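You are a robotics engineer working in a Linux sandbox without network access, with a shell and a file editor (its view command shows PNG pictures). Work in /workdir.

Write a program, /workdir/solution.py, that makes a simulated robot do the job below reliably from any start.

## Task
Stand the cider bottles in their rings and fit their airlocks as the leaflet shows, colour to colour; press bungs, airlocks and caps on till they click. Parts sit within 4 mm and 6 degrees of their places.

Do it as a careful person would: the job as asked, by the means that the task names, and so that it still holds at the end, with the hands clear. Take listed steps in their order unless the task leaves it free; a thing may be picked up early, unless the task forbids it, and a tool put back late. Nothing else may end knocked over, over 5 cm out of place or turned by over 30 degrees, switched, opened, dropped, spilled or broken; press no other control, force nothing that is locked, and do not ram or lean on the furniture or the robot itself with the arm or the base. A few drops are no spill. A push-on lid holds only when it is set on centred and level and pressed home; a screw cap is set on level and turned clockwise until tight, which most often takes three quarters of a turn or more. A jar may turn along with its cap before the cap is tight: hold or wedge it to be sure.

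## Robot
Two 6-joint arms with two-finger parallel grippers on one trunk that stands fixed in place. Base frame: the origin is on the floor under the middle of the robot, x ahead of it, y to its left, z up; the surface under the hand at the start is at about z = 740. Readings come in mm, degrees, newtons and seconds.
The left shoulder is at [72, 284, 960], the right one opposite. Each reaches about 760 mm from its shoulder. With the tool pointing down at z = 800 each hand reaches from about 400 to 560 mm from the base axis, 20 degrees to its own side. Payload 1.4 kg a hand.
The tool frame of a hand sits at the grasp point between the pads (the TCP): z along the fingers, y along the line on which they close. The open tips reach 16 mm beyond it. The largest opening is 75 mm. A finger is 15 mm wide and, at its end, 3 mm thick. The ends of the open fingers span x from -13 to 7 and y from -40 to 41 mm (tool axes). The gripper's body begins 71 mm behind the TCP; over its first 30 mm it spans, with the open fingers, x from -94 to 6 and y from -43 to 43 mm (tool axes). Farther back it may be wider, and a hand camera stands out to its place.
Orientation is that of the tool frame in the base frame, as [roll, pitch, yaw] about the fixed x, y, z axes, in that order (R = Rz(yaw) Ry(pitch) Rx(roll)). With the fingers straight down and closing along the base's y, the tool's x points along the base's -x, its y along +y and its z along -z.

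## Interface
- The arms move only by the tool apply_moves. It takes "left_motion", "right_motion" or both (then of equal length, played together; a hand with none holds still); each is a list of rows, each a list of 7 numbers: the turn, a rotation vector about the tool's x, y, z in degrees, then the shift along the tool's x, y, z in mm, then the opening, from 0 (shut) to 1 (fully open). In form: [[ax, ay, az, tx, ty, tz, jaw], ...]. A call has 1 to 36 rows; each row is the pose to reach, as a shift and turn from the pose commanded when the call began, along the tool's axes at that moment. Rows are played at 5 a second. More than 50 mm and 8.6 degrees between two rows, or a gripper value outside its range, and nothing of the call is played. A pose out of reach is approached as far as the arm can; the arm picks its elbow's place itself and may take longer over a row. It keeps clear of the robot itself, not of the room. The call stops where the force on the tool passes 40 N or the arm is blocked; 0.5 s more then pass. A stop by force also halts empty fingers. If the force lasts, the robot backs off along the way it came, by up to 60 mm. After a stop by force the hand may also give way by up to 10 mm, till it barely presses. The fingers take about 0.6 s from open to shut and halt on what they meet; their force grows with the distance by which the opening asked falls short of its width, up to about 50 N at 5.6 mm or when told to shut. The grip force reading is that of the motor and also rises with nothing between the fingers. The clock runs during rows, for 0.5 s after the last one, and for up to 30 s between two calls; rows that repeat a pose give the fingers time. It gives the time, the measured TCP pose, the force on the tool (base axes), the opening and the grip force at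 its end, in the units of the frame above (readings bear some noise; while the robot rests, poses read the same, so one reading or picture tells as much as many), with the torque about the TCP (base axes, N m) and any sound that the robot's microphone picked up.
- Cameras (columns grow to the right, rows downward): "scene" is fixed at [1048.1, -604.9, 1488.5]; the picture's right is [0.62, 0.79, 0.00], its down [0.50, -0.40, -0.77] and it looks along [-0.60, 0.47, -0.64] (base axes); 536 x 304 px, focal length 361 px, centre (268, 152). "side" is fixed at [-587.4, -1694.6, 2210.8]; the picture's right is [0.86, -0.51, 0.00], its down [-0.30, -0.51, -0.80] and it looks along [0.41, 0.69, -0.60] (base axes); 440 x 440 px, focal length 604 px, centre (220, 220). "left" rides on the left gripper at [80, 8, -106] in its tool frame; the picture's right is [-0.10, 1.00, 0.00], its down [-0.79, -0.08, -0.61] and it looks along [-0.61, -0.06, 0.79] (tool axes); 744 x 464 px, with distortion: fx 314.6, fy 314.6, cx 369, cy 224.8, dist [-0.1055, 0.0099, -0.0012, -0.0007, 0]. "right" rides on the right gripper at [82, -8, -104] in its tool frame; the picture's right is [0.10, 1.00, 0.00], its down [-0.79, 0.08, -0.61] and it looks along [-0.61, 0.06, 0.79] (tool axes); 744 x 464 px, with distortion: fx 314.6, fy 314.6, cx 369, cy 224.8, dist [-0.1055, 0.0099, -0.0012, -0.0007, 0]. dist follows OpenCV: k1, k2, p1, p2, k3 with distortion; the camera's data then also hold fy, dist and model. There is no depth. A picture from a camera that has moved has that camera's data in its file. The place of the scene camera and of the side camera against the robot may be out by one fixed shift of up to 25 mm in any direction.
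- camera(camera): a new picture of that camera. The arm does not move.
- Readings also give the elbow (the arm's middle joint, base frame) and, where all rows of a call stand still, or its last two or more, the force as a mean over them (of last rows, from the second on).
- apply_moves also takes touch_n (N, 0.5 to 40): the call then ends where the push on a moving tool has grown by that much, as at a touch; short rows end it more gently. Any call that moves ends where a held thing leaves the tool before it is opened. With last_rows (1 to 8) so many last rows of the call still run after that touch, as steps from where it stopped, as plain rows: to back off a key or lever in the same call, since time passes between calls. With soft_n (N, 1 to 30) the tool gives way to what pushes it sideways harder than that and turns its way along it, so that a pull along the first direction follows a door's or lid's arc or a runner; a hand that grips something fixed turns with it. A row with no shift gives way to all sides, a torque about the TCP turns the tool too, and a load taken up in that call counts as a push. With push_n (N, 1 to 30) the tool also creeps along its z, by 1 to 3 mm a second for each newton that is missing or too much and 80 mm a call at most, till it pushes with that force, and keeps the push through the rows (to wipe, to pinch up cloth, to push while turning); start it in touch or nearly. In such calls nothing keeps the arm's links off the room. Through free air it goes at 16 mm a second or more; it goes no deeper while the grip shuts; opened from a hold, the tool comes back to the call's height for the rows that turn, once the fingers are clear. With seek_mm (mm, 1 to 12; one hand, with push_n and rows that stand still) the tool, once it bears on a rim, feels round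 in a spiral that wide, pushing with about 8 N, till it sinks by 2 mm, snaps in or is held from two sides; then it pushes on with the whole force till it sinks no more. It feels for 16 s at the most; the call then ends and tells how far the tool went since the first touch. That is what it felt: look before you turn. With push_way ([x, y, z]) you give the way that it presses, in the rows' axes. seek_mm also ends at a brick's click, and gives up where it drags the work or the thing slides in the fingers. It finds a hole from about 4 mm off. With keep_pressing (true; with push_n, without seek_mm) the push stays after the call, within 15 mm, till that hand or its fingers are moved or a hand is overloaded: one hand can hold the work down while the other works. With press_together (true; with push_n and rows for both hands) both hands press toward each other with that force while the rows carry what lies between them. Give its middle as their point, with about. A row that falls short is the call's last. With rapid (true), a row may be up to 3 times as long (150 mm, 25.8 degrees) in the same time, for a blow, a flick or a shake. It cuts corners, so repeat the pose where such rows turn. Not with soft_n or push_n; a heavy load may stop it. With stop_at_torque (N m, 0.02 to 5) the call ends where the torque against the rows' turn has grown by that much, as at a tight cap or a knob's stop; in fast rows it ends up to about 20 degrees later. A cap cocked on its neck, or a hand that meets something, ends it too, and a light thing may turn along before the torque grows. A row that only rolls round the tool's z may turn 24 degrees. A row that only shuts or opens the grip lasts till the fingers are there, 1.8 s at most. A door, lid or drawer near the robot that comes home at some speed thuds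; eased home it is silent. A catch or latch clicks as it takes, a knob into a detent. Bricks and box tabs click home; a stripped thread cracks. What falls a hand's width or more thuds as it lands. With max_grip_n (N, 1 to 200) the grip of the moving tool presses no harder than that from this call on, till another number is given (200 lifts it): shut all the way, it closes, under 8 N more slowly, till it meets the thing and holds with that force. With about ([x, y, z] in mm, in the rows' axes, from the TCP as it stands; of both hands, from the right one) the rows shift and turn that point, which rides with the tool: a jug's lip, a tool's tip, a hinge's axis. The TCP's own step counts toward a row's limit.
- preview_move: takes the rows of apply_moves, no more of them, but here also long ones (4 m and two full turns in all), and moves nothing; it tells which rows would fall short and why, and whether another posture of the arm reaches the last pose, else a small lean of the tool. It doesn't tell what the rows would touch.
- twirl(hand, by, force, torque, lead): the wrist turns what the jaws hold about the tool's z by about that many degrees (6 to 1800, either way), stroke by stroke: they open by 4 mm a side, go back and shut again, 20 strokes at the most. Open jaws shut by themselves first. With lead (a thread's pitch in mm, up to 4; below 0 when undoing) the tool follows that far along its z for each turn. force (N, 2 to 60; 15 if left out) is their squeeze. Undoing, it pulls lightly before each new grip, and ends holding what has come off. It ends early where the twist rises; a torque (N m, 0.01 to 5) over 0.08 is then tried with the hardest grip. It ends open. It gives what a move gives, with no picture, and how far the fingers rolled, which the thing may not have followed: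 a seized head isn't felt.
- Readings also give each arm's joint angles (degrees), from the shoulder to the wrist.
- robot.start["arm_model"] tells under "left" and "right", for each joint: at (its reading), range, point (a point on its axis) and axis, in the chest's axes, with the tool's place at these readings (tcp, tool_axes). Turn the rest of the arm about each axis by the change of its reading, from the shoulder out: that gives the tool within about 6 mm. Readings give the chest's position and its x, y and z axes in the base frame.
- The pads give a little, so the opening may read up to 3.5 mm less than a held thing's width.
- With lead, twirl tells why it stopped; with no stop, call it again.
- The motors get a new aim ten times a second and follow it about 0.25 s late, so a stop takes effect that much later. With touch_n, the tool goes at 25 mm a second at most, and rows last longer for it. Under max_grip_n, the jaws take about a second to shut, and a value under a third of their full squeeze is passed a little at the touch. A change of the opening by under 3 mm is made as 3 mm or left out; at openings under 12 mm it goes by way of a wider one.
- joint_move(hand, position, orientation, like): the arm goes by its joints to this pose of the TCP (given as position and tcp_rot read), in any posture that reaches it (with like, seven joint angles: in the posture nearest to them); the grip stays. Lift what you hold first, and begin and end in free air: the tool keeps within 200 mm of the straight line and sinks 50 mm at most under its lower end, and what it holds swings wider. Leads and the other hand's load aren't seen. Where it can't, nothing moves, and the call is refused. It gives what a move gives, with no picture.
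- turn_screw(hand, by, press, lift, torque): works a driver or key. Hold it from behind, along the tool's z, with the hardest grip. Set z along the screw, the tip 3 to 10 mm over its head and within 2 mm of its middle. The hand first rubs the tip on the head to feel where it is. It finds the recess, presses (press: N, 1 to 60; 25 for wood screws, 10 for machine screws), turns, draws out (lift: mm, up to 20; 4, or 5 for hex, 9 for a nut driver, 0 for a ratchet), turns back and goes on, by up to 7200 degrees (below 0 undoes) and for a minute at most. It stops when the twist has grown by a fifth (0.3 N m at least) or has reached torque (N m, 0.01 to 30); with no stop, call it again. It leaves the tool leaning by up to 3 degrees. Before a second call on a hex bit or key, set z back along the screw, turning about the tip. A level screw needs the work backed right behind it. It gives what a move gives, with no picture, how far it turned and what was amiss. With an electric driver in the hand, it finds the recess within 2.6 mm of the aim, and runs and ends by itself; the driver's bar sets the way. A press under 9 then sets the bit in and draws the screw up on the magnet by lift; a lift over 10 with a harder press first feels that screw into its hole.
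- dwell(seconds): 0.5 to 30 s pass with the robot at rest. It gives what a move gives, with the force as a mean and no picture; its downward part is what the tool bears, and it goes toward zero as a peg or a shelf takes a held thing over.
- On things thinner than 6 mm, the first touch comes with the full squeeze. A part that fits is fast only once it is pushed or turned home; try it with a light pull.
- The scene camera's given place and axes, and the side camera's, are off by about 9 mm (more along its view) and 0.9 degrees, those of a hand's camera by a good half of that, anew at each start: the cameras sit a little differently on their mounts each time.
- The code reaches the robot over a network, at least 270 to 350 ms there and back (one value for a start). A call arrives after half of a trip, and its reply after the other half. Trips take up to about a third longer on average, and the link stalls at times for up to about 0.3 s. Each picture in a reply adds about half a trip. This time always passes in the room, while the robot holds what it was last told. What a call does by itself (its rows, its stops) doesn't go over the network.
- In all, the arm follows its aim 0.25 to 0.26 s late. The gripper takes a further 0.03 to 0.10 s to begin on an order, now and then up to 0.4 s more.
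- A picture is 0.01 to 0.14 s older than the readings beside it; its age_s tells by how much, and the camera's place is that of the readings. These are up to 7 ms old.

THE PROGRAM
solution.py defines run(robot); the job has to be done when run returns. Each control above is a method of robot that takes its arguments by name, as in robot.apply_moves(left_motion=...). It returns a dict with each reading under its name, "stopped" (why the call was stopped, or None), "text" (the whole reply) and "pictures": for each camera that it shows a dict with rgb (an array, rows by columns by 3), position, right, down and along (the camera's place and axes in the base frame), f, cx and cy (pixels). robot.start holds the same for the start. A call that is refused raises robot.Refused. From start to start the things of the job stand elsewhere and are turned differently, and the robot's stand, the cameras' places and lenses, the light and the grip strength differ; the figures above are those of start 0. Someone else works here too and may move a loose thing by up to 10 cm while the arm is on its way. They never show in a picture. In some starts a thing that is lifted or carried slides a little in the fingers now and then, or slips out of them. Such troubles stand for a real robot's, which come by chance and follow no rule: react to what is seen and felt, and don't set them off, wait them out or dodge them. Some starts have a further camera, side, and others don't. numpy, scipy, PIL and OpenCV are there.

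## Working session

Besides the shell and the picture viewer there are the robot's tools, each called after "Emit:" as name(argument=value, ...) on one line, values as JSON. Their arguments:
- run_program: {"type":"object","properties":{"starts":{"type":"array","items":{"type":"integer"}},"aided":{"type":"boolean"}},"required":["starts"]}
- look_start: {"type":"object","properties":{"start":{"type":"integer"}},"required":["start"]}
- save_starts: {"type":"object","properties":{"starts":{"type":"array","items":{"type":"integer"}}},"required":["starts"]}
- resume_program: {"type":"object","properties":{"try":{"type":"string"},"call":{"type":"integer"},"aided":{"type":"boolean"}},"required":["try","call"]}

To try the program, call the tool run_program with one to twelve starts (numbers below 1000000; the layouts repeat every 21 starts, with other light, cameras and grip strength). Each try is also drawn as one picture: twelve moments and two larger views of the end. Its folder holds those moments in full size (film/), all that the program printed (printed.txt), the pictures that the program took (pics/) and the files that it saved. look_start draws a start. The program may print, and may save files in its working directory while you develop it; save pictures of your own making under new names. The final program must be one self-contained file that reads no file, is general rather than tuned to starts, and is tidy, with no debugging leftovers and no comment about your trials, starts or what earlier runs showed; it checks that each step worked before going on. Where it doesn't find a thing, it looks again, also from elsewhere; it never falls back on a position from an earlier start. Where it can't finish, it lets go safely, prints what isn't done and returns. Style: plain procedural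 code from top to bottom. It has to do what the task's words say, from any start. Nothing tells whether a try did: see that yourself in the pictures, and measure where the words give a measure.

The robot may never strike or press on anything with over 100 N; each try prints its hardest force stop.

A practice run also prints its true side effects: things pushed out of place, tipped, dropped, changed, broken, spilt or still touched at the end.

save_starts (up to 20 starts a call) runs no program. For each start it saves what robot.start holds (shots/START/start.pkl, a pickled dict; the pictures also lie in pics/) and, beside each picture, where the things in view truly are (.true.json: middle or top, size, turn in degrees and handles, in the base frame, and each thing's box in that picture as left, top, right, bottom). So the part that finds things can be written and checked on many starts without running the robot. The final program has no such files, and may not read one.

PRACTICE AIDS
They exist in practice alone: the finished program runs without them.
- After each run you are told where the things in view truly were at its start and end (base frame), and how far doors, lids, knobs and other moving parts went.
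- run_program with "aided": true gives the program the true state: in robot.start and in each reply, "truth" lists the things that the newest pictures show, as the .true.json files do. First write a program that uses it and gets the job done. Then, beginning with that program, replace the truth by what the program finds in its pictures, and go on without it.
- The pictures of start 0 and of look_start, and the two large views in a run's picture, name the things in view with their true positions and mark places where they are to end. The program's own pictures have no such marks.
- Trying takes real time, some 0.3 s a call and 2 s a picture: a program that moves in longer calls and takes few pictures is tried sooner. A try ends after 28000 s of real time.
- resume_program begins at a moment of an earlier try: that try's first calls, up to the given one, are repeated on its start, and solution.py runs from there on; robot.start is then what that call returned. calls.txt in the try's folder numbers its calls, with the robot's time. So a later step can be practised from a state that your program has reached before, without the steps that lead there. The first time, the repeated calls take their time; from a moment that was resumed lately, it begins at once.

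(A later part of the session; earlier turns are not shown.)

```bash
cd /workdir && cat src/4_plan.py
```

```text
# ---------------------------------------------------------------- collisions

def finger_balls():
    balls = []
    for z in (14.5, 7, 0, -12, -24, -37, -52):
        r = np.interp(z, [-55, -35, -12.7, 14.5], [11.3, 8.3, 3.6, 1.5])
        back = np.interp(z, [-52, -45, -10, 14.5], [-60, -55, -26, -6.5])
        balls += [[x, r, z, r] for x in np.linspace(6 - r, back + r, 3)]
    return np.array(balls)


# The hand as balls (x, y, z, radius) in the tool frame: one finger, then palm, wrist and camera.
FINGER_BALLS = finger_balls()
HAND_BALLS = np.array([[x, y, -86, 17] for x in (-9, -33, -57, -81) for y in (-28, 0, 28)]
                      + [[-86, y, -68, 11] for y in (-32, 0, 32)] + [[-44, y, -118, 30] for y in (-15, 15)]
                      + [[-44, 0, -166, 36], [15, 0, -112, 18], [50, 0, -112, 18], [88, -8, -116, 15], [88, 8, -116, 15]])
TABLE_SLAB = Record(pose=(np.array([0, 0, TABLE - 500]), np.eye(3)), half=np.array([3e3, 3e3, 500]), spare=0)
# The robot's own platform, trunk and shoulders, with the room that it keeps from them.
BODY = [Record(pose=(np.array(centre), np.eye(3)), half=np.array(half), spare=spare) for centre, half, spare in (
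    ((0, 0, 828), (142, 412, 5), 40), ((0, 0, 1200), (40, 400), 50),
    ((60, 300, 950), (60, 120), 14), ((60, -300, 950), (60, 120), 14))]


def solids_of(thing, pose=None, stack=None, spare=4):
    """Boxes (three half sizes) and cylinders (two) that stand for a thing, with the room to spare round them."""
    pose = pose or thing.pose
    if thing.kind == "rack":
        return [Record(pose=compose(pose, (15 * Z, np.eye(3))), half=np.array([90, 30, 15]), spare=0)]
    solids = []
    for k, kind in enumerate(stack or thing.stack):
        for radius, low, high in CYLINDERS[kind]:
            centre = Z * ((SEAT[kind] if k else 0) + (low + high) / 2)
            solids.append(Record(pose=compose(pose, (centre, np.eye(3))), half=np.array([radius, (high - low) / 2]),
                                 spare=spare * (thing.kind == "bottle")))
    return solids


def tray_pose():
    rings = [the("ring", colour).pose[0] for colour in COLOURS]
    span = max((a - b for a in rings for b in rings), key=norm)
    return np.r_[np.mean(rings, axis=0)[:2], TABLE], turn(Z * heading(span))


def scene(*without):
    """Everything that an arm could hit."""
    solids = [TABLE_SLAB]
    if all(the("ring", colour).pose for colour in COLOURS):
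        solids += [Record(pose=tray_pose(), half=np.array(half), spare=0) for half in ([150, 47, 20], [176, 10, 6])]
    if world.leaflet:
        solids.append(Record(pose=world.leaflet[0], half=world.leaflet[1], spare=0))
    for thing in world.things:
        if thing.pose and not thing.holder and thing not in without:
            solids += solids_of(thing)
    return solids


def gaps(points, radii, solids, enough=70):
    """Distance of each ball from the nearest solid."""
    flat, radii = points.reshape(-1, 3), np.broadcast_to(radii, points.shape[:-1]).ravel()
    nearest = np.full(len(flat), float(enough))
    for solid in solids:
        (centre, R), size = solid.pose, norm(solid.half) + solid.spare
        near = np.flatnonzero(flat[:, 2] - radii < centre[2] + size + nearest)
        near = near[norm(flat[near] - centre) - radii[near] < size + nearest[near]]
        local = np.abs((flat[near] - centre) @ R)
        beyond = (np.c_[norm(local[:, :2]), local[:, 2]] if len(solid.half) == 2 else local) - solid.half
        distance = norm(np.maximum(beyond, 0)) + np.minimum(beyond.max(1), 0) - radii[near] - solid.spare
        nearest[near] = np.minimum(nearest[near], distance)
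    return nearest.reshape(points.shape[:-1])


def balls_of(kind, pose):
    """Balls that fill a round thing."""
    balls = []
    for radius, low, high in CYLINDERS[kind]:
        r = min(radius, (high - low) / 2, 12)
        hoop = (radius - r) * level(np.arange(0, 360, 45.0 if radius > r else 360.0))
        balls += [np.r_[pose[0] + pose[1] @ (point + Z * h), r]
                  for h in np.linspace(low + r, high - r, int((high - low) / 30) + 2) for point in hoop]
    return np.array(balls)


def joints_for(arm, p, R):
    """About the joint readings at which the tool truly has these poses."""
    shift, back = invert(foot_error(arm))
    return inverse(arm, shift + p @ back.T, back @ R) - joint_error(arm, HOME)


def freedom(q):
    """Degrees to the nearest joint limit."""
    return np.minimum(q - LIMITS[0], LIMITS[1] - q).min(-1)


def clearance(arm, p, R, width, solids, load=None):
    """Least distance of arm, hand and load from the solids at each tool pose; very low out of reach."""
    q = joints_for(arm, p, R)
    room, fine = np.full(len(p), -99.0), freedom(q) > -1.5
    if fine.any():
        p, R, q, width = p[fine], R[fine], q[fine], np.broadcast_to(width, fine.shape)[fine]
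        balls = np.vstack([FINGER_BALLS, FINGER_BALLS * [1, -1, 1, 1], HAND_BALLS] + ([] if load is None else [load]))
        sides = np.sign(balls[:, 1]) * (np.arange(len(balls)) < 2 * len(FINGER_BALLS))
        centres = balls[:, :3] + (width[:, None] * sides / 2)[..., None] * Y
        ahead = level(q[:, 0])
        pitch = q[:, 1:4].sum(1)[:, None]
        upper, last, out = (np.sin(a) * ahead + np.cos(a) * Z for a in np.radians([q[:, 1:2], pitch, pitch - 90]))
        elbow = arm.base + LINKS[0, 0] * ahead + LINKS[1, 2] * upper
        wrist = p - R @ LINKS[5] - LINKS[3, 2] * last
        motor = wrist + 70 * last + 60 * out
        links = [motor, elbow - 100 * upper, wrist + 37 * last, *np.linspace(elbow, wrist, 7)]
        hand = p[:, None] + centres @ R.transpose(0, 2, 1)
        least = gaps(np.hstack([hand, np.stack(links, 1)]), np.r_[balls[:, 3], 46, [40] * 9], solids).min(1)
        close = norm(hand[..., :2].mean(1) * [1, 0.45]) < 380
        least[close] -= 99 * (gaps(hand[close], balls[:, 3], BODY, 1).min(1) < 0)
        room[fine] = least
    return room


# ---------------------------------------------------------------- paths

# A hand's place: heading, distance and height from its shoulder's axis, azimuth against that heading, tilt and bank.
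PLACE_SCALE = np.array([7, 1, 1, 3, 4, 3.0])


def place_of(arm, pose):
    p, R = pose
    yaw, azimuth, bank = heading(p - arm.base), heading(R[:, 1]) - 90, np.degrees(np.arcsin(R[2, 1]))
    tilt = np.degrees(np.arctan2(R[:, 2] @ level(azimuth), -R[:, 0] @ level(azimuth)))
    return np.array([yaw, norm((p - arm.base)[:2]), p[2], wrap(azimuth - yaw), tilt, bank])


def poses_at(arm, places):
    yaw, distance, height, swing, tilt, bank = np.moveaxis(places, -1, 0)
    p = arm.base * [1, 1, 0] + level(yaw) * distance[..., None] + Z * height[..., None]
    return p, aimed(yaw + swing, tilt, bank)


def own_side(arm, yaw, distance, height, swing, tilt):
    """A place whose angles count outward from the robot's middle."""
    return np.array([arm.side * yaw, distance, height, arm.side * swing, tilt, 0.0])


def parking(arm):
    return own_side(arm, 35, 250, 1100, 0, 28)


def detours(place, upright):
    """A place itself, then places above and behind it, some with the hand turned straight ahead."""
    shifts = np.c_[block((0, -12, 12), (0, -50, -110, -180, -250), (0, 50, 110, 170, 230, 290)), np.zeros((90, 3))]
    turns = [(0, place[4])] if upright else [(0, 22), (0, 45), (place[3] * 0.7, 40)]
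    return np.vstack([place + shifts] + [(place + shifts) * [1, 1, 1, 0, 0, 0] + [0, 0, 0, *t, 0] for t in turns])


def find_path(arm, start, goal, width, solids, load=None, upright=False, margins=(40, 22, 10)):
    """Places along a short way from start to goal that keeps well clear of everything; None if there is none."""
    solids = solids + [Record(pose=TABLE_SLAB.pose, half=TABLE_SLAB.half, spare=15)]
    ends = np.array([start, goal])
    end_room = clearance(arm, *poses_at(arm, ends), width, solids, load)
    if end_room[1] < -25:
        return None

    def room_along(a, b):
        """The least room on the way, apart from what has to be put up with near the ends."""
        steps = a + np.linspace(0, 1, int(norm((b - a) * PLACE_SCALE) / 14) + 3)[1:, None] * (b - a)
        away = norm((steps[:, None] - ends) * PLACE_SCALE)
        excused = np.where(away < 30, end_room, np.maximum(end_room, 0) + 0.2 * away).min(1) - 1.5
        room = clearance(arm, *poses_at(arm, steps), width, solids, load)
        return np.min(room, where=room < excused, initial=70)

    if room_along(start, goal) > 40:
        return ends
    vias = [detours(end, upright) for end in ends]
    rooms = [np.r_[70, clearance(arm, *poses_at(arm, via[1:]), width, solids, load)] for via in vias]
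    known = [np.arange(len(via)) == 0 for via in vias]
    first, last = (norm((via - via[0]) * PLACE_SCALE) + 50 * ~at_end for via, at_end in zip(vias, known))
    lengths = first[:, None] + last + norm((vias[0][:, None] - vias[1]) * PLACE_SCALE)
    order = np.transpose(np.unravel_index(np.argsort(lengths, axis=None), lengths.shape))
    for margin in margins:
        tries = skip = 0
        for pair in order[(rooms[0][order[:, 0]] > margin) & (rooms[1][order[:, 1]] > margin)]:
            for via, room, done, k in zip(vias, rooms, known, pair):
                if not done[k] and min(rooms[0][pair[0]], rooms[1][pair[1]]) > margin:
                    room[k], done[k] = room_along(via[0], via[k]), True
            if min(rooms[0][pair[0]], rooms[1][pair[1]]) > margin and (skip := skip - 1) < 0:
                if room_along(vias[0][pair[0]], vias[1][pair[1]]) > margin:
                    return [start] + [via[k] for via, k in zip(vias, pair) if k] + [goal]
                tries += 1
                skip = tries ** 2 // 100
    return None


# ---------------------------------------------------------------- grasps

# Where each kind is held: height on its axis, how far beyond the TCP that point lies, and the squeeze (N).
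HOLD = {"bottle": (131.5, 4, 40), "bung": (20.5, 10, 14), "airlock": (42, 4, 22), "float": (33, 9, 14),
        "cap": (11, 10, 12)}
GIRTH = {"bottle": 34, "bung": 34, "airlock": 34, "float": 22, "cap": 40}
UPSIDE_DOWN = {"bung": (4, 23), "airlock": (42, 34), "float": (11, 22)}       # height and girth at which to take it
BELLY = (62, 66)                                                              # the same for a bottle that lies
MOUTH = {"bottle": 21, "bung": 145, "airlock": 159, "float": 225, "cap": 225}  # where a foot enters, over the tray
RELEASE = dict(SEAT, float=206)                                               # where that foot is let go
PRESS = {"bung": (26, 19), "airlock": (60, 54), "cap": (14, 22)}                # height pressed at, and the opening
PRESS_GAP = {"bung": 18, "airlock": 42, "cap": 18}                            # where the hand looks first, above that
LEAN = {"bottle": 0.3, "bung": 1.5, "airlock": 3, "float": 1, "cap": 1.5}     # how far a part may lean when set on
HOVER, STANDOFF = 14, 65                                                      # over a mouth, and back from a grasp
HOOK = 13                                                                     # a cap's lean as it is hooked on
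EASY = 8                                                                      # the highest cost of an easy grasp
BOTTLE_WEIGHT, TOWING_PUSH = 4.3, 3.5


def way_back(R, kind=None):
    """The direction in which a hand draws back from a grasp; from a bottle, so that the label stays in view."""
    return unit(0.55 * R[..., 0] + 0.15 * Z - R[..., 2] if kind == "bottle" else Z - R[..., 2])


def upright_tilt(axis):
    """The tool's tilt at which this direction of the tool frame points up."""
    return np.degrees(np.arctan2(-axis[..., 0], -axis[..., 2]))


def ground_frame(pose):
    """A level frame at a thing's foot, turned with it if it lies."""
    return pose[0], np.eye(3) if is_standing(pose) else turn(Z * heading(-pose[1][:, 2]))


def grasp_choices(kind, pose, towards, awkward):
    """Columns of: azimuth, tilt, bank, skew of the jaws, height on the thing's axis, girth there, mm short of it."""
    height, girth, tilts = HOLD[kind][0], GIRTH[kind], np.r_[-32:36:4, 36:57:2.0]
    if is_standing(pose):
        if pose[1][2, 2] < 0:
            (height, girth), tilts = UPSIDE_DOWN[kind], tilts[(tilts <= -16) | (tilts >= 42)]
        azimuths, holds = towards + np.arange(-110, 111, 10.0), [(height, girth)]
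        shorts = girth * np.array([0, 0.17, 0.26][:2 + awkward])
        banks, skews = [0], [0]
    else:
        azimuths = heading(-pose[1][:, 2]) + np.array([0, 180])
        holds = [BELLY if kind == "bottle" else (height, girth)]
        banks, skews, shorts = [0], [0], [0]
        if awkward and kind == "airlock":
            holds += [(56, girth), (72, girth), (21, 17), (15, 17)]
        if awkward:
            banks, skews = [0, -10, 10, -20, 20, -28, 28], [0, -15, 15, -30, 30, -42, 42]
    grid = np.meshgrid(azimuths, tilts, banks, skews, np.arange(len(holds)), shorts)
    azimuth, tilt, bank, skew, hold, short = (a.ravel() for a in grid)
    return np.vstack([azimuth + skew, tilt, bank, skew, np.array(holds).T[:, hold], short])


def grasps(arm, thing, pose, solids, awkward=False):
    """The ways to take a thing that are in reach and clear, the best first."""
    kind, towards = thing.kind, heading(pose[0] - arm.base)
    azimuth, tilt, bank, skew, height, girth, short = choices = grasp_choices(kind, pose, towards, awkward)
    R = aimed(azimuth, tilt, bank)
    depth = np.minimum(HOLD[kind][1] + np.abs(bank) / 3.5, 11)
    point = pose[0] + pose[1][:, 2] * height[:, None]
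    p = point - R[..., 2] * depth[:, None] - level(azimuth) * short[:, None]
    q = joints_for(arm, p, R)
    keep = (freedom(q) > 2 - awkward) & ((short == 0) | (norm((p - arm.base)[:, :2]) > 560))
    own, above = solids_of(thing, pose, spare=0), [solid for solid in solids if solid is not TABLE_SLAB]
    if skew.any():
        radius, head = RADIUS[kind], LENGTH[kind] - RADIUS[kind]
        squared = point + level(heading(pose[1][:, 2]) + skew) * (head - height)[:, None]
        keep &= gaps(squared, radius, above) > gaps(pose[0] + pose[1][:, 2] * head, radius, above, 0) - 5
        keep &= (np.abs(skew) <= 15) | (height == 56) | (girth < GIRTH[kind])
    p, R, point, q = p[keep], R[keep], point[keep], q[keep]
    azimuth, tilt, bank, skew, height, girth, short = choices[:, keep]
    found, low = [], p
    for extra in (20, 9):
        width = np.minimum(girth / np.cos(np.radians(skew)) + 15 * np.abs(np.tan(np.radians(skew))) + extra, 75)
        shut = np.where(skew == 0, girth + 8, width)
        over_table = clearance(arm, low, R, width, [TABLE_SLAB])
        lift = np.clip(1.5 - over_table, 0, 3.5 * (awkward and not is_standing(pose)))
        p = low + Z * lift[:, None]
        fine = (over_table + lift > 1) & (clearance(arm, p, R, shut, own) > 0.5)
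        if awkward and kind == "airlock":
            fine &= (girth == GIRTH[kind]) | (clearance(arm, p, R, girth, own[-1:]) > 0)
        room = np.where(fine, 70.0, -99.0)
        for back in (0, 15, 35, STANDOFF):
            ok = room > 1
            way = p[ok] + back * way_back(R[ok], kind)
            room[ok] = np.minimum(room[ok], clearance(arm, way, R[ok], width[ok], above) - back / 15)
        cost = np.abs(wrap(azimuth - towards)) / 60 + np.abs(tilt - (34 if kind == "bottle" else 15)) / 20
        cost += 12 / np.clip(room, 1, 14) + (extra < 20) + 6 / freedom(q) + np.maximum(33 - q[:, 2], 0) / 5
        cost += short / 2 + lift + (bank / 12) ** 2 + (skew / 18) ** 2 + 2 * (girth < GIRTH[kind]) + (height == 15)
        cost += np.random.default_rng(thing.failures).uniform(-1, 1, len(cost)) * min(thing.failures, 3) / 2
        for k in np.flatnonzero(room > 1):
            square = compose(invert((p[k], R[k])), (point[k], turn(Z * skew[k])))
            found.append(Record(arm=arm, width=width[k], girth=girth[k], cost=cost[k],
                                tool=compose(invert(ground_frame(pose)), (p[k], R[k])),
                                held=compose(square, (pose[0] - point[k], pose[1])), info=choices[:, keep][:, k]))
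    return sorted(found, key=lambda grasp: grasp.cost)


def holding(held, foot, R):
    """Tool pose(s) that put a held thing's foot here."""
    return foot - R @ held[0], R


def fitting(arm, kind, held, base, solids, spare=6):
    """The best (cost, tool rotation) with which to fit a held thing to the stack at base; None if there is none."""
    tilt = upright_tilt(held[1][:, 2])
    if not spare - 28 < tilt < 92 - 2 * spare:
        return None
    swing, best_tilt = np.arange(-60, 61, 10.0), 66 if tilt > 58 else 34 if kind == "bottle" else min(tilt, 30)
    azimuth = heading(base - arm.base) + swing
    low, R = holding(held, base + Z * RELEASE[kind], aimed(azimuth, tilt))
    high = low + Z * (MOUTH[kind] + HOVER + 4 - RELEASE[kind])
    room = np.minimum(clearance(arm, low, R, GIRTH[kind] + 20, solids),
                      clearance(arm, high - 30 * level(azimuth), R, GIRTH[kind], solids, balls_of(kind, held)))
    if kind == "cap":
        hooked = holding(held, base + Z * MOUTH[kind], aimed(azimuth, tilt + HOOK))
        room = np.minimum(room, clearance(arm, *hooked, GIRTH[kind] + 20, solids))
    slack = freedom(joints_for(arm, high, R))
    cost = np.abs(swing) / 40 + 20 / np.clip(room, 1, 25) + 10 / np.maximum(slack, 1) + abs(tilt - best_tilt) / 13
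    cost[(room < spare / 2) | (slack < spare)] = np.inf
    return (cost.min(), R[cost.argmin()]) if np.isfinite(cost.min()) else None


def direct_grasps(thing, pose, base, here, there):
    """The grasps with which one hand can take a thing and fit it, or stand it up, among the solids here and there."""
    found = []
    for arm in world.arms:
        fits = {}
        for grasp in grasps(arm, thing, pose, here) if norm((base - arm.base)[:2]) < 640 else []:
            key = round(upright_tilt(grasp.held[1][:, 2]))
            if grasp.cost > EASY:
                break
            if is_fallen_bottle(thing, pose):
                fits[key] = (10, None) if 0 < key < 71 else None
            elif key not in fits:
                fits[key] = fitting(arm, thing.kind, grasp.held, base, there)
            if fits[key]:
                grasp.cost += fits[key][0]
                found.append(grasp)
    return sorted(found, key=lambda grasp: grasp.cost)


def first_open(thing, options, solids):
    """The first of these grasps to which there is a way from afar."""
    shut = []
    for grasp in options:
        p, R = compose(ground_frame(thing.pose), grasp.tool)
        if len(shut) < 10 and not any(arm is grasp.arm and norm(angles(R @ other.T)) < 14 for arm, other in shut):
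            goal = place_of(grasp.arm, (p + STANDOFF * way_back(R, thing.kind), R))
            if find_path(grasp.arm, parking(grasp.arm), goal, grasp.width, solids) is not None:
                return grasp
            shut.append((grasp.arm, R))
    return None


def any_grasps(thing, solids):
    """The grasps of either hand, with awkward ones if need be; the best first."""
    found = []
    for awkward in (False, True):
        found += [grasp for arm in world.arms for grasp in grasps(arm, thing, thing.pose, solids, awkward)]
        if any(grasp.cost < EASY for grasp in found):
            break
    return sorted(found, key=lambda grasp: grasp.cost)


def any_grasp(thing, solids):
    return first_open(thing, any_grasps(thing, solids), solids)


def towing(thing, solids):
    """The arm, tool pose and pull with which shut fingers can drag a low part from beyond reach; None if they can't."""
    arm, middle, radius = nearest_arm(thing.pose[0]), middle_of(thing), RADIUS[thing.kind]
    outward = heading(middle - arm.base)
    if middle[2] > TABLE + 20 or norm((middle - arm.base)[:2]) < 620:
        return None
    R = np.array([aimed(outward + swing, tilt) @ turn(Z * roll)
                  for swing in (0, -10, 10) for tilt in range(40, 69, 2) for roll in range(-90, 91, 15)])
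    pulls = [-length * level(outward + swing) for length in (50, 70, 90) for swing in (0, 25, -25, 50, -50)]
    pulls = [pull for pull in pulls if gaps(np.linspace(middle, middle + pull, 8), radius, solids[1:]).min() > 10 and any(
        grasp.cost < EASY for grasp in grasps(arm, thing, moved(thing.pose, np.r_[pull, 0 * X]), solids))]
    for beyond in (radius + 6, radius + 3, 8):
        for pull in pulls:
            p = middle + Z * (middle[2] - TABLE) - unit(pull) * beyond - R[..., 2] * 14
            slack = freedom(joints_for(arm, p + 10 * Z, R))
            room = np.min([clearance(arm, p + share * pull, R, 0, solids) for share in (0, 0.5, 1)], axis=0)
            best = np.minimum(room, slack).argmax()
            if min(room[best], slack[best]) > 2.5:
                return arm, (p[best], R[best]), pull
    return None


def pressing(kind, base, solids, handy):
    """The arm, tool pose and opening with which best to press a part home."""
    height, width = PRESS[kind]
    swing, tilt = (a.ravel() for a in np.meshgrid(np.arange(-40, 41, 10.0), np.arange(4, 45, 2.0)))
    options = []
    for arm in world.arms:
        R = aimed(heading(base - arm.base) + swing, tilt)
        p = base + Z * (SEAT[kind] + height) - R @ ([0, 0, 4] if kind == "airlock" else [4, 0, 14.6])
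        slack = freedom(joints_for(arm, p + Z * PRESS_GAP[kind], R))
        room = clearance(arm, p, R, width, solids)
        cost = np.abs(swing) / 20 + tilt / 10 + 20 / np.clip(room, 1, 25) + 8 / np.maximum(slack, 1) + (arm is not handy)
        options += [(cost[k], arm, (p[k], R[k])) for k in np.flatnonzero((room > 4) & (slack > 4))]
    if not options:
        raise Setback("no room to press it")
    return min(options, key=lambda option: option[0])[1:] + (width,)


def nearest_arm(point):
    return min(world.arms, key=lambda arm: norm(point - arm.base))


def vantages(point, azimuth, distances):
    """Arms and tool poses with a clear, close view of a point, looking about along this azimuth; the best first."""
    swing, tilt, back = (a.ravel() for a in np.meshgrid(np.arange(-110, 111, 10.0), (10, 25, 40), distances))
    solids, options = scene(), []
    for arm in world.arms:
        looking = heading(point - arm.base) + swing
        R = aimed(looking, tilt)
        p = point - R[..., 2] * back[:, None]
        sight = gaps(np.linspace(p + R @ arm.mount[0], point, 12)[:9], 0, solids[1:]).min(0)
        cost = np.abs(wrap(looking - azimuth)) / 25 + np.abs(swing) / 80 + np.abs(tilt - 25) / 20 + back / 100
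        cost += 3 * (sight < 8) + arm.parked
        fine = (clearance(arm, p, R, 75, solids) > 22) & (freedom(joints_for(arm, p, R)) > 6)
        options += [(cost[k], arm, (p[k], R[k])) for k in np.flatnonzero(fine)]
    return [option[1:] for option in sorted(options, key=lambda option: option[0])]


def table_grid():
    """Points on the part of the table over which the things are spread."""
    centre, R = tray_pose()
    spread = (np.array([middle_of(thing) for thing in world.things if thing.pose]) - centre) @ R
    xs, ys = (np.linspace(low, high, int((high - low) / 24) + 2) for low, high in zip(spread.min(0)[:2], spread.max(0)))
    return centre + block(xs, ys, (0,)) @ R.T


def ways_to_rest(thing):
    """The ways to set a held thing down: its lean once it rests, and the tool's tilt, which may fall short of that."""
    kind, upright, ways = thing.kind, upright_tilt(thing.pose[1][:, 2]), []
    fallen = [sign * lean for lean in FALLEN.get(kind, ())[:1] for sign in (1, -1)] + [180] * (kind in UPSIDE_DOWN)
    steepest = 66 if kind == "bottle" else 50
    for lean in fallen + [0] * (kind != "airlock"):
        tilt = wrap(upright + lean)
        slack = 10 if kind == "bottle" else 26 if kind == "cap" or lean % 180 else 4
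        near = np.clip(tilt, -26, steepest)
        near = tilt + np.clip(near - tilt, -slack, slack) if abs(near - tilt) > 3 else tilt
        if -34 < near < steepest + 7:
            effort = {0: 0, 180: 20}.get(lean, {"airlock": 0, "bottle": 20}.get(kind, 4))
            ways.append((lean, near, abs(near - tilt) / 8 + effort))
    return ways


def resting_place(arm, thing, base, later, keep_clear=None):
    """Where to put a held thing down so that it is easy to fit: its poses on release and at rest, the tool's rotation."""
    kind, here, width, load = thing.kind, scene(), min(arm.width + 20, 75), balls_of(thing.kind, thing.pose)
    room = gaps(world.table + 20 * Z, 0, [solid for solid in here + later if solid is not TABLE_SLAB], 120)
    spots, room = world.table[room > 50], room[room > 50]
    shared = np.max([norm((spots - other.base)[:, :2]) for other in world.arms], axis=0) < 500
    k, swing = (a.ravel() for a in np.meshgrid(np.arange(len(spots)), np.arange(-100, 101, 20.0)))
    azimuth, outward = heading(spots[k] - arm.base) + swing, (spots[k] - nearest_arm(base).base) * [1, 1, 0]
    tries = []
    for lean, tilt, effort in ways_to_rest(thing):
        held_lean = tilt - upright_tilt(thing.pose[1][:, 2])
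        forth, _, up = resting(kind, 0 * X, 0, held_lean)[0]
        R = aimed(azimuth, tilt)
        p = holding(thing.pose, spots[k] + forth * level(azimuth) + up * Z, R)[0]
        cost = effort + np.abs(swing) / 80 + 150 / room[k] + shared[k] + np.abs(norm(outward) - 350) / 60
        cost += 8 / np.clip(freedom(joints_for(arm, p, R)), 0.1, 20)
        if lean % 180:
            cost += 3 * np.maximum(0.3 + np.sign(lean) * (level(azimuth) * unit(outward)).sum(1), 0)
        cost += np.random.default_rng(thing.failures).uniform(0, 1, len(cost)) * min(thing.failures, 3) / 3
        if keep_clear:
            cost += 9 * (norm((spots[k] - middle_of(keep_clear))[:, :2]) < 230)
        order = np.argsort(cost)[:600]
        fine = clearance(arm, p[order], R[order], width, [TABLE_SLAB]) > 0
        for lift in (25, 60):
            fine &= clearance(arm, p[order] + Z * lift, R[order], width, here, load) > 18
        tries += [(cost[j], *(resting(kind, spots[k[j]], azimuth[j], a) for a in (held_lean, lean)), R[j])
                  for j in order[fine][:60:4]]
    if not tries:
        raise Setback("no free place to put it down")
    rated = []
    for cost, released, pose, R in sorted(tries, key=lambda t: t[0]):
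        onward = direct_grasps(thing, pose, base, here + later, later)
        rated.append((cost / 2 + (onward[0].cost if onward else 50), released, pose, R))
        if sum(rating[0] < 50 for rating in rated) >= 4:
            break
    return min(rated, key=lambda rating: rating[0])[1:]
```

```bash
cd /workdir && cat src/5_move.py
```

```text
# ---------------------------------------------------------------- moving

def ask(control, **arguments):
    """Call one of the robot's controls and count the clicks heard."""
    reply = control(**arguments)
    world.clicks += "snap" in str(reply.get("heard"))
    return reply


def tool_pose(arm):
    return true_pose(arm, read_joints(arm))


def readings_for(arm, pose):
    q = inverse(arm, *compose(invert(foot_error(arm)), pose))
    return q - joint_error(arm, q)


def bearing(arm, q, point):
    """How far the soft joints must be commanded beyond q to push down with 1 N at this point."""
    return -COMPLIANCE * np.degrees(jacobian(arm, q, point)[2]) / 1000


def command_for(arm, pose):
    q = readings_for(arm, pose)
    return q + arm.trim - arm.burden * bearing(arm, q, pose[0])


def within_limits(q):
    """Joint angles that come near q, the shoulder and wrist making up for an elbow that can't straighten."""
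    excess = max(LIMITS[0, 2] + 0.3 - q[2], 0)
    return np.clip(q + excess * np.array([0, -0.49, 1, -0.51, 0, 0]), LIMITS[0] + 0.3, LIMITS[1] - 0.3)


def take_up_rest(arm):
    """Count the next rows from where the arm has come to rest."""
    arm.trim = np.zeros(6)
    arm.command = command_for(arm, tool_pose(arm))


def halted(arm, reason):
    if arm.load and "left the tool" in reason:
        lose_load(arm)
        reason = "it slipped from the fingers"
    take_up_rest(arm)
    raise Setback(reason)


def play(arm, commands, **options):
    """Send joint commands as rows; a call that is stopped or falls short is a setback."""
    rows, last = [], arm.command
    for q in map(within_limits, commands):
        p, R = compose(invert(forward(arm, last)), forward(arm, q))
        count = int(max(norm(p) / 44, norm(angles(R)) / 7.6, np.abs(q - last).max() / 10)) + 1
        rows += [last + (q - last) * (k + 1) / count for k in range(count)]
        last = q
    for k in range(0, len(rows), 36):
        origin = invert(forward(arm, arm.command))
        steps = [compose(origin, forward(arm, q)) for q in rows[k:k + 36]]
        motion = [[*angles(R).tolist(), *p.tolist(), arm.jaw] for p, R in steps]
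        reply = ask(world.robot.apply_moves, **{arm.name + "_motion": motion}, **options)
        take_readings(reply)
        arm.command, arm.parked = rows[k:k + 36][-1], False
        if reply["stopped"] or "out of reach" in reply["text"]:
            halted(arm, reply["stopped"] or "out of reach")


def eased(count):
    return (1 - np.cos(np.pi * np.arange(1, count + 1) / count)) / 2


def glide(arm, pose, step=10):
    """Go straight to a true pose, so many mm a row; a stretched arm gets longer to come to rest."""
    start = tool_pose(arm)
    twist = np.r_[pose[0] - start[0], angles(pose[1] @ start[1].T)]
    count = int(max(norm(twist[:3]) / step, norm(twist[3:]) / 4)) + 2
    commands = [command_for(arm, moved(start, twist * share)) for share in eased(count)]
    play(arm, commands + commands[-1:] * (2 if commands[-1][2] < 36 else 0))


def settle(arm, pose, tolerance, tries=3):
    """Work off what the soft joints fall short of a true pose; its height counts half."""
    for _ in range(tries):
        if norm((tool_pose(arm)[0] - pose[0]) * [1, 1, 0.5]) < tolerance:
            break
        arm.trim = np.clip(arm.trim + 0.7 * (readings_for(arm, pose) - read_joints(arm)), -4, 4)
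        play(arm, [command_for(arm, pose)])


def room_at(arm, pose, width, *ignored):
    return clearance(arm, pose[0][None], pose[1][None], width, scene(*ignored))[0]


def way_to(arm, pose):
    load = arm.load and balls_of(arm.load.kind, arm.load.pose)
    return find_path(arm, place_of(arm, tool_pose(arm)), place_of(arm, pose), arm.width, scene(), load, arm.burden > 0)


def travel(arm, pose):
    """Go to a true pose round all that is in the way, the other arm having made room."""
    for other in world.arms:
        if other is not arm and not other.parked and not other.load:
            park(other)
    path = way_to(arm, pose)
    if path is None and not arm.load and not arm.parked:
        park(arm)
        path = way_to(arm, pose)
    if path is None:
        raise Setback("no free way")
    follow(arm, path)


def follow(arm, path):
    arm.trim = np.zeros(6)
    for a, b in zip(path, path[1:]):
        p, R = poses_at(arm, np.linspace(a, b, 10))
        rows = max(norm(np.diff(p, axis=0)).sum() / 24, sum(norm(angles(A.T @ B)) for A, B in zip(R, R[1:])) / 4.5)
        places = a + eased(int(rows * (1.4 if arm.burden else 1)) + 3)[:, None] * (b - a)
        play(arm, [command_for(arm, pose) for pose in zip(*poses_at(arm, places))])
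        if norm(tool_pose(arm)[0] - p[-1]) > 20:
            halted(arm, "the arm is off its course")


def park(arm):
    """Take an arm up and out of the way."""
    start, goal = place_of(arm, tool_pose(arm)), parking(arm)
    path = find_path(arm, start, goal, arm.width, scene(), margins=(40, 22, 10, 0, -15))
    follow(arm, [start, start + [0, -20, 60, 0, 0, 0], goal] if path is None else path)
    arm.parked = True


def set_jaws(arm, width, **options):
    arm.jaw = float(np.clip(width / 75, 0, 1))
    play(arm, [arm.command] * 3, **options)


# ---------------------------------------------------------------- looking

# Places from which a hand surveys the table: heading, distance, height, swing and tilt.
SURVEY = [(45, 260, 1040, 0, 11), (0, 260, 1040, 0, 11), (-45, 280, 1040, 0, 12), (-40, 420, 1060, 0, 27),
          (-10, 420, 1060, 0, 27), (22, 400, 1060, 0, 25), (0, 380, 1040, -50, 30), (-20, 380, 1040, 50, 30)]
MORE_SURVEY = [(85, 280, 1040, 0, 12), (55, 420, 1060, 0, 27), (70, 380, 1040, 50, 30), (25, 530, 1010, 0, 37),
               (0, 530, 1010, 0, 37), (-25, 530, 1010, 0, 37), (-20, 220, 1040, 0, 10)]


def snapshot(arm):
    return make_view(arm, ask(world.robot.camera, camera=arm.name)["pictures"][arm.name])


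def stations(places, arms):
    return [(arm, poses_at(arm, own_side(arm, *place))) for arm in arms for place in places]


def views_from(posts):
    """Pictures from those of these arms and tool poses that can be reached."""
    views = []
    for arm, pose in posts:
        if room_at(arm, pose, 75) > 15 and way_to(arm, pose) is not None:
            arm.jaw = 1.0
            travel(arm, pose)
            views.append(snapshot(arm))
    return views


def survey():
    """Map the table with both hand cameras."""
    views = []
    for arm in sorted(world.arms, key=lambda arm: arm.side * arm.reading[0][1]):
        views.append(snapshot(arm))
        park(arm)
    views += views_from(stations(SURVEY, world.arms))
    map_table(views)
    for arm in world.arms[::-1]:
        if not all(thing.pose for thing in world.things):
            more = views_from(stations(MORE_SURVEY, [arm]))
            for view in more:
                study(view)
            views = more + views
            locate_missing(views, SURE)
    locate_missing(views, LIKELY)
    if not all(the("ring", colour).pose for colour in COLOURS):
        raise Setback("the three rings are not found")
    world.table = table_grid()


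def search(thing):
    """Look for a thing: first from close to where it was last seen, then from all round."""
    thing.lost, posts, views = False, stations(SURVEY + MORE_SURVEY, world.arms), []
    if thing.last_seen is not None:
        spot = np.r_[thing.last_seen[:2], TABLE + LENGTH[thing.kind]]
        posts.sort(key=lambda post: norm(post[1][0] + 250 * post[1][1][:, 2] - spot))
        outward = heading(spot - nearest_arm(spot).base)
        posts[:0] = [post for swing in (0, 70, -70) for post in vantages(spot, outward + swing, (130, 200))[:1]]
    for post in posts:
        for view in views_from([post]):
            study(view)
            views.insert(0, view)
            if len(views) in (2, 3, 5, 8, 12, 18) and locate(thing, views, least=SURE):
                return
    if not locate(thing, views):
        raise Setback("not found")


def forget(thing):
    if thing.pose:
        thing.last_seen = tool_pose(thing.holder)[0] if thing.holder else middle_of(thing)
    thing.pose = thing.holder = thing.seat = None
    thing.lost, thing.laid_ready = True, False


def look(arm, *wanted):
    """Take a picture and follow all things in it, also those that have moved; try harder for the wanted ones."""
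    view = snapshot(arm)
    study(view)
    for thing in world.things:
        loose = not (thing.holder or thing.seat or thing.kind == "ring")
        if thing.pose and thing.holder in (None, arm) and not thing.seen:
            memory = remember()
            if thing in wanted:
                loosen(thing, [6, 1.5, 6, 5, 15, 5] if thing.holder else
                       [6, 6, 0, 0, 0, 0] if is_standing(thing.pose) else [6, 6, 2, 4, 4, 15])
                thing.seen = track(view, thing)
            if not thing.seen:
                restore(memory)
                if loose and outline(view, thing, thing.pose).share > 0.6:
                    thing.seen = locate(thing, [view], middle_of(thing))
                if not thing.seen:
                    restore(memory)
                place_camera(view)
                mark_hidden(view)
        if loose and thing in wanted and thing.seen and thing.seen.score < 0.75:
            thing.seen = find_better(view, thing) or thing.seen
    if arm.load and not (arm.load.seen and arm.load.seen.score > 0.72):
        arm.load.seen = find_slid(view, arm.load) or arm.load.seen
    return view


def look_at(point, azimuth, *wanted):
    """Look at a point from close by, about along this azimuth."""
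    for arm, pose in vantages(point, azimuth, (70, 130))[:12]:
        if way_to(arm, pose) is not None:
            arm.jaw = 1.0
            travel(arm, pose)
            return look(arm, *wanted)
    raise Setback("no place to look from")


def inspect(thing):
    """Tell a thing's ends apart: look along a float, or across a fallen bottle."""
    thing.ends_known, axis = True, turn(Z * 90 * (thing.kind == "bottle")) @ thing.pose[1][:, 2]
    middle = on_axis(thing, 55 if thing.kind == "bottle" else LENGTH["float"] / 2)
    outward = middle - nearest_arm(middle).base
    view = look_at(middle, heading(outward if is_standing(thing.pose) else axis * np.sign(axis @ outward)), thing)
    reverse = swung(thing.pose, middle, 180 * thing.pose[1][:, 1])
    if not thing.seen and not refit(view, thing, [reverse], [4, 4, 0.8, 1, 1, 5 * (not is_standing(reverse))], 0.6):
        forget(thing)
```

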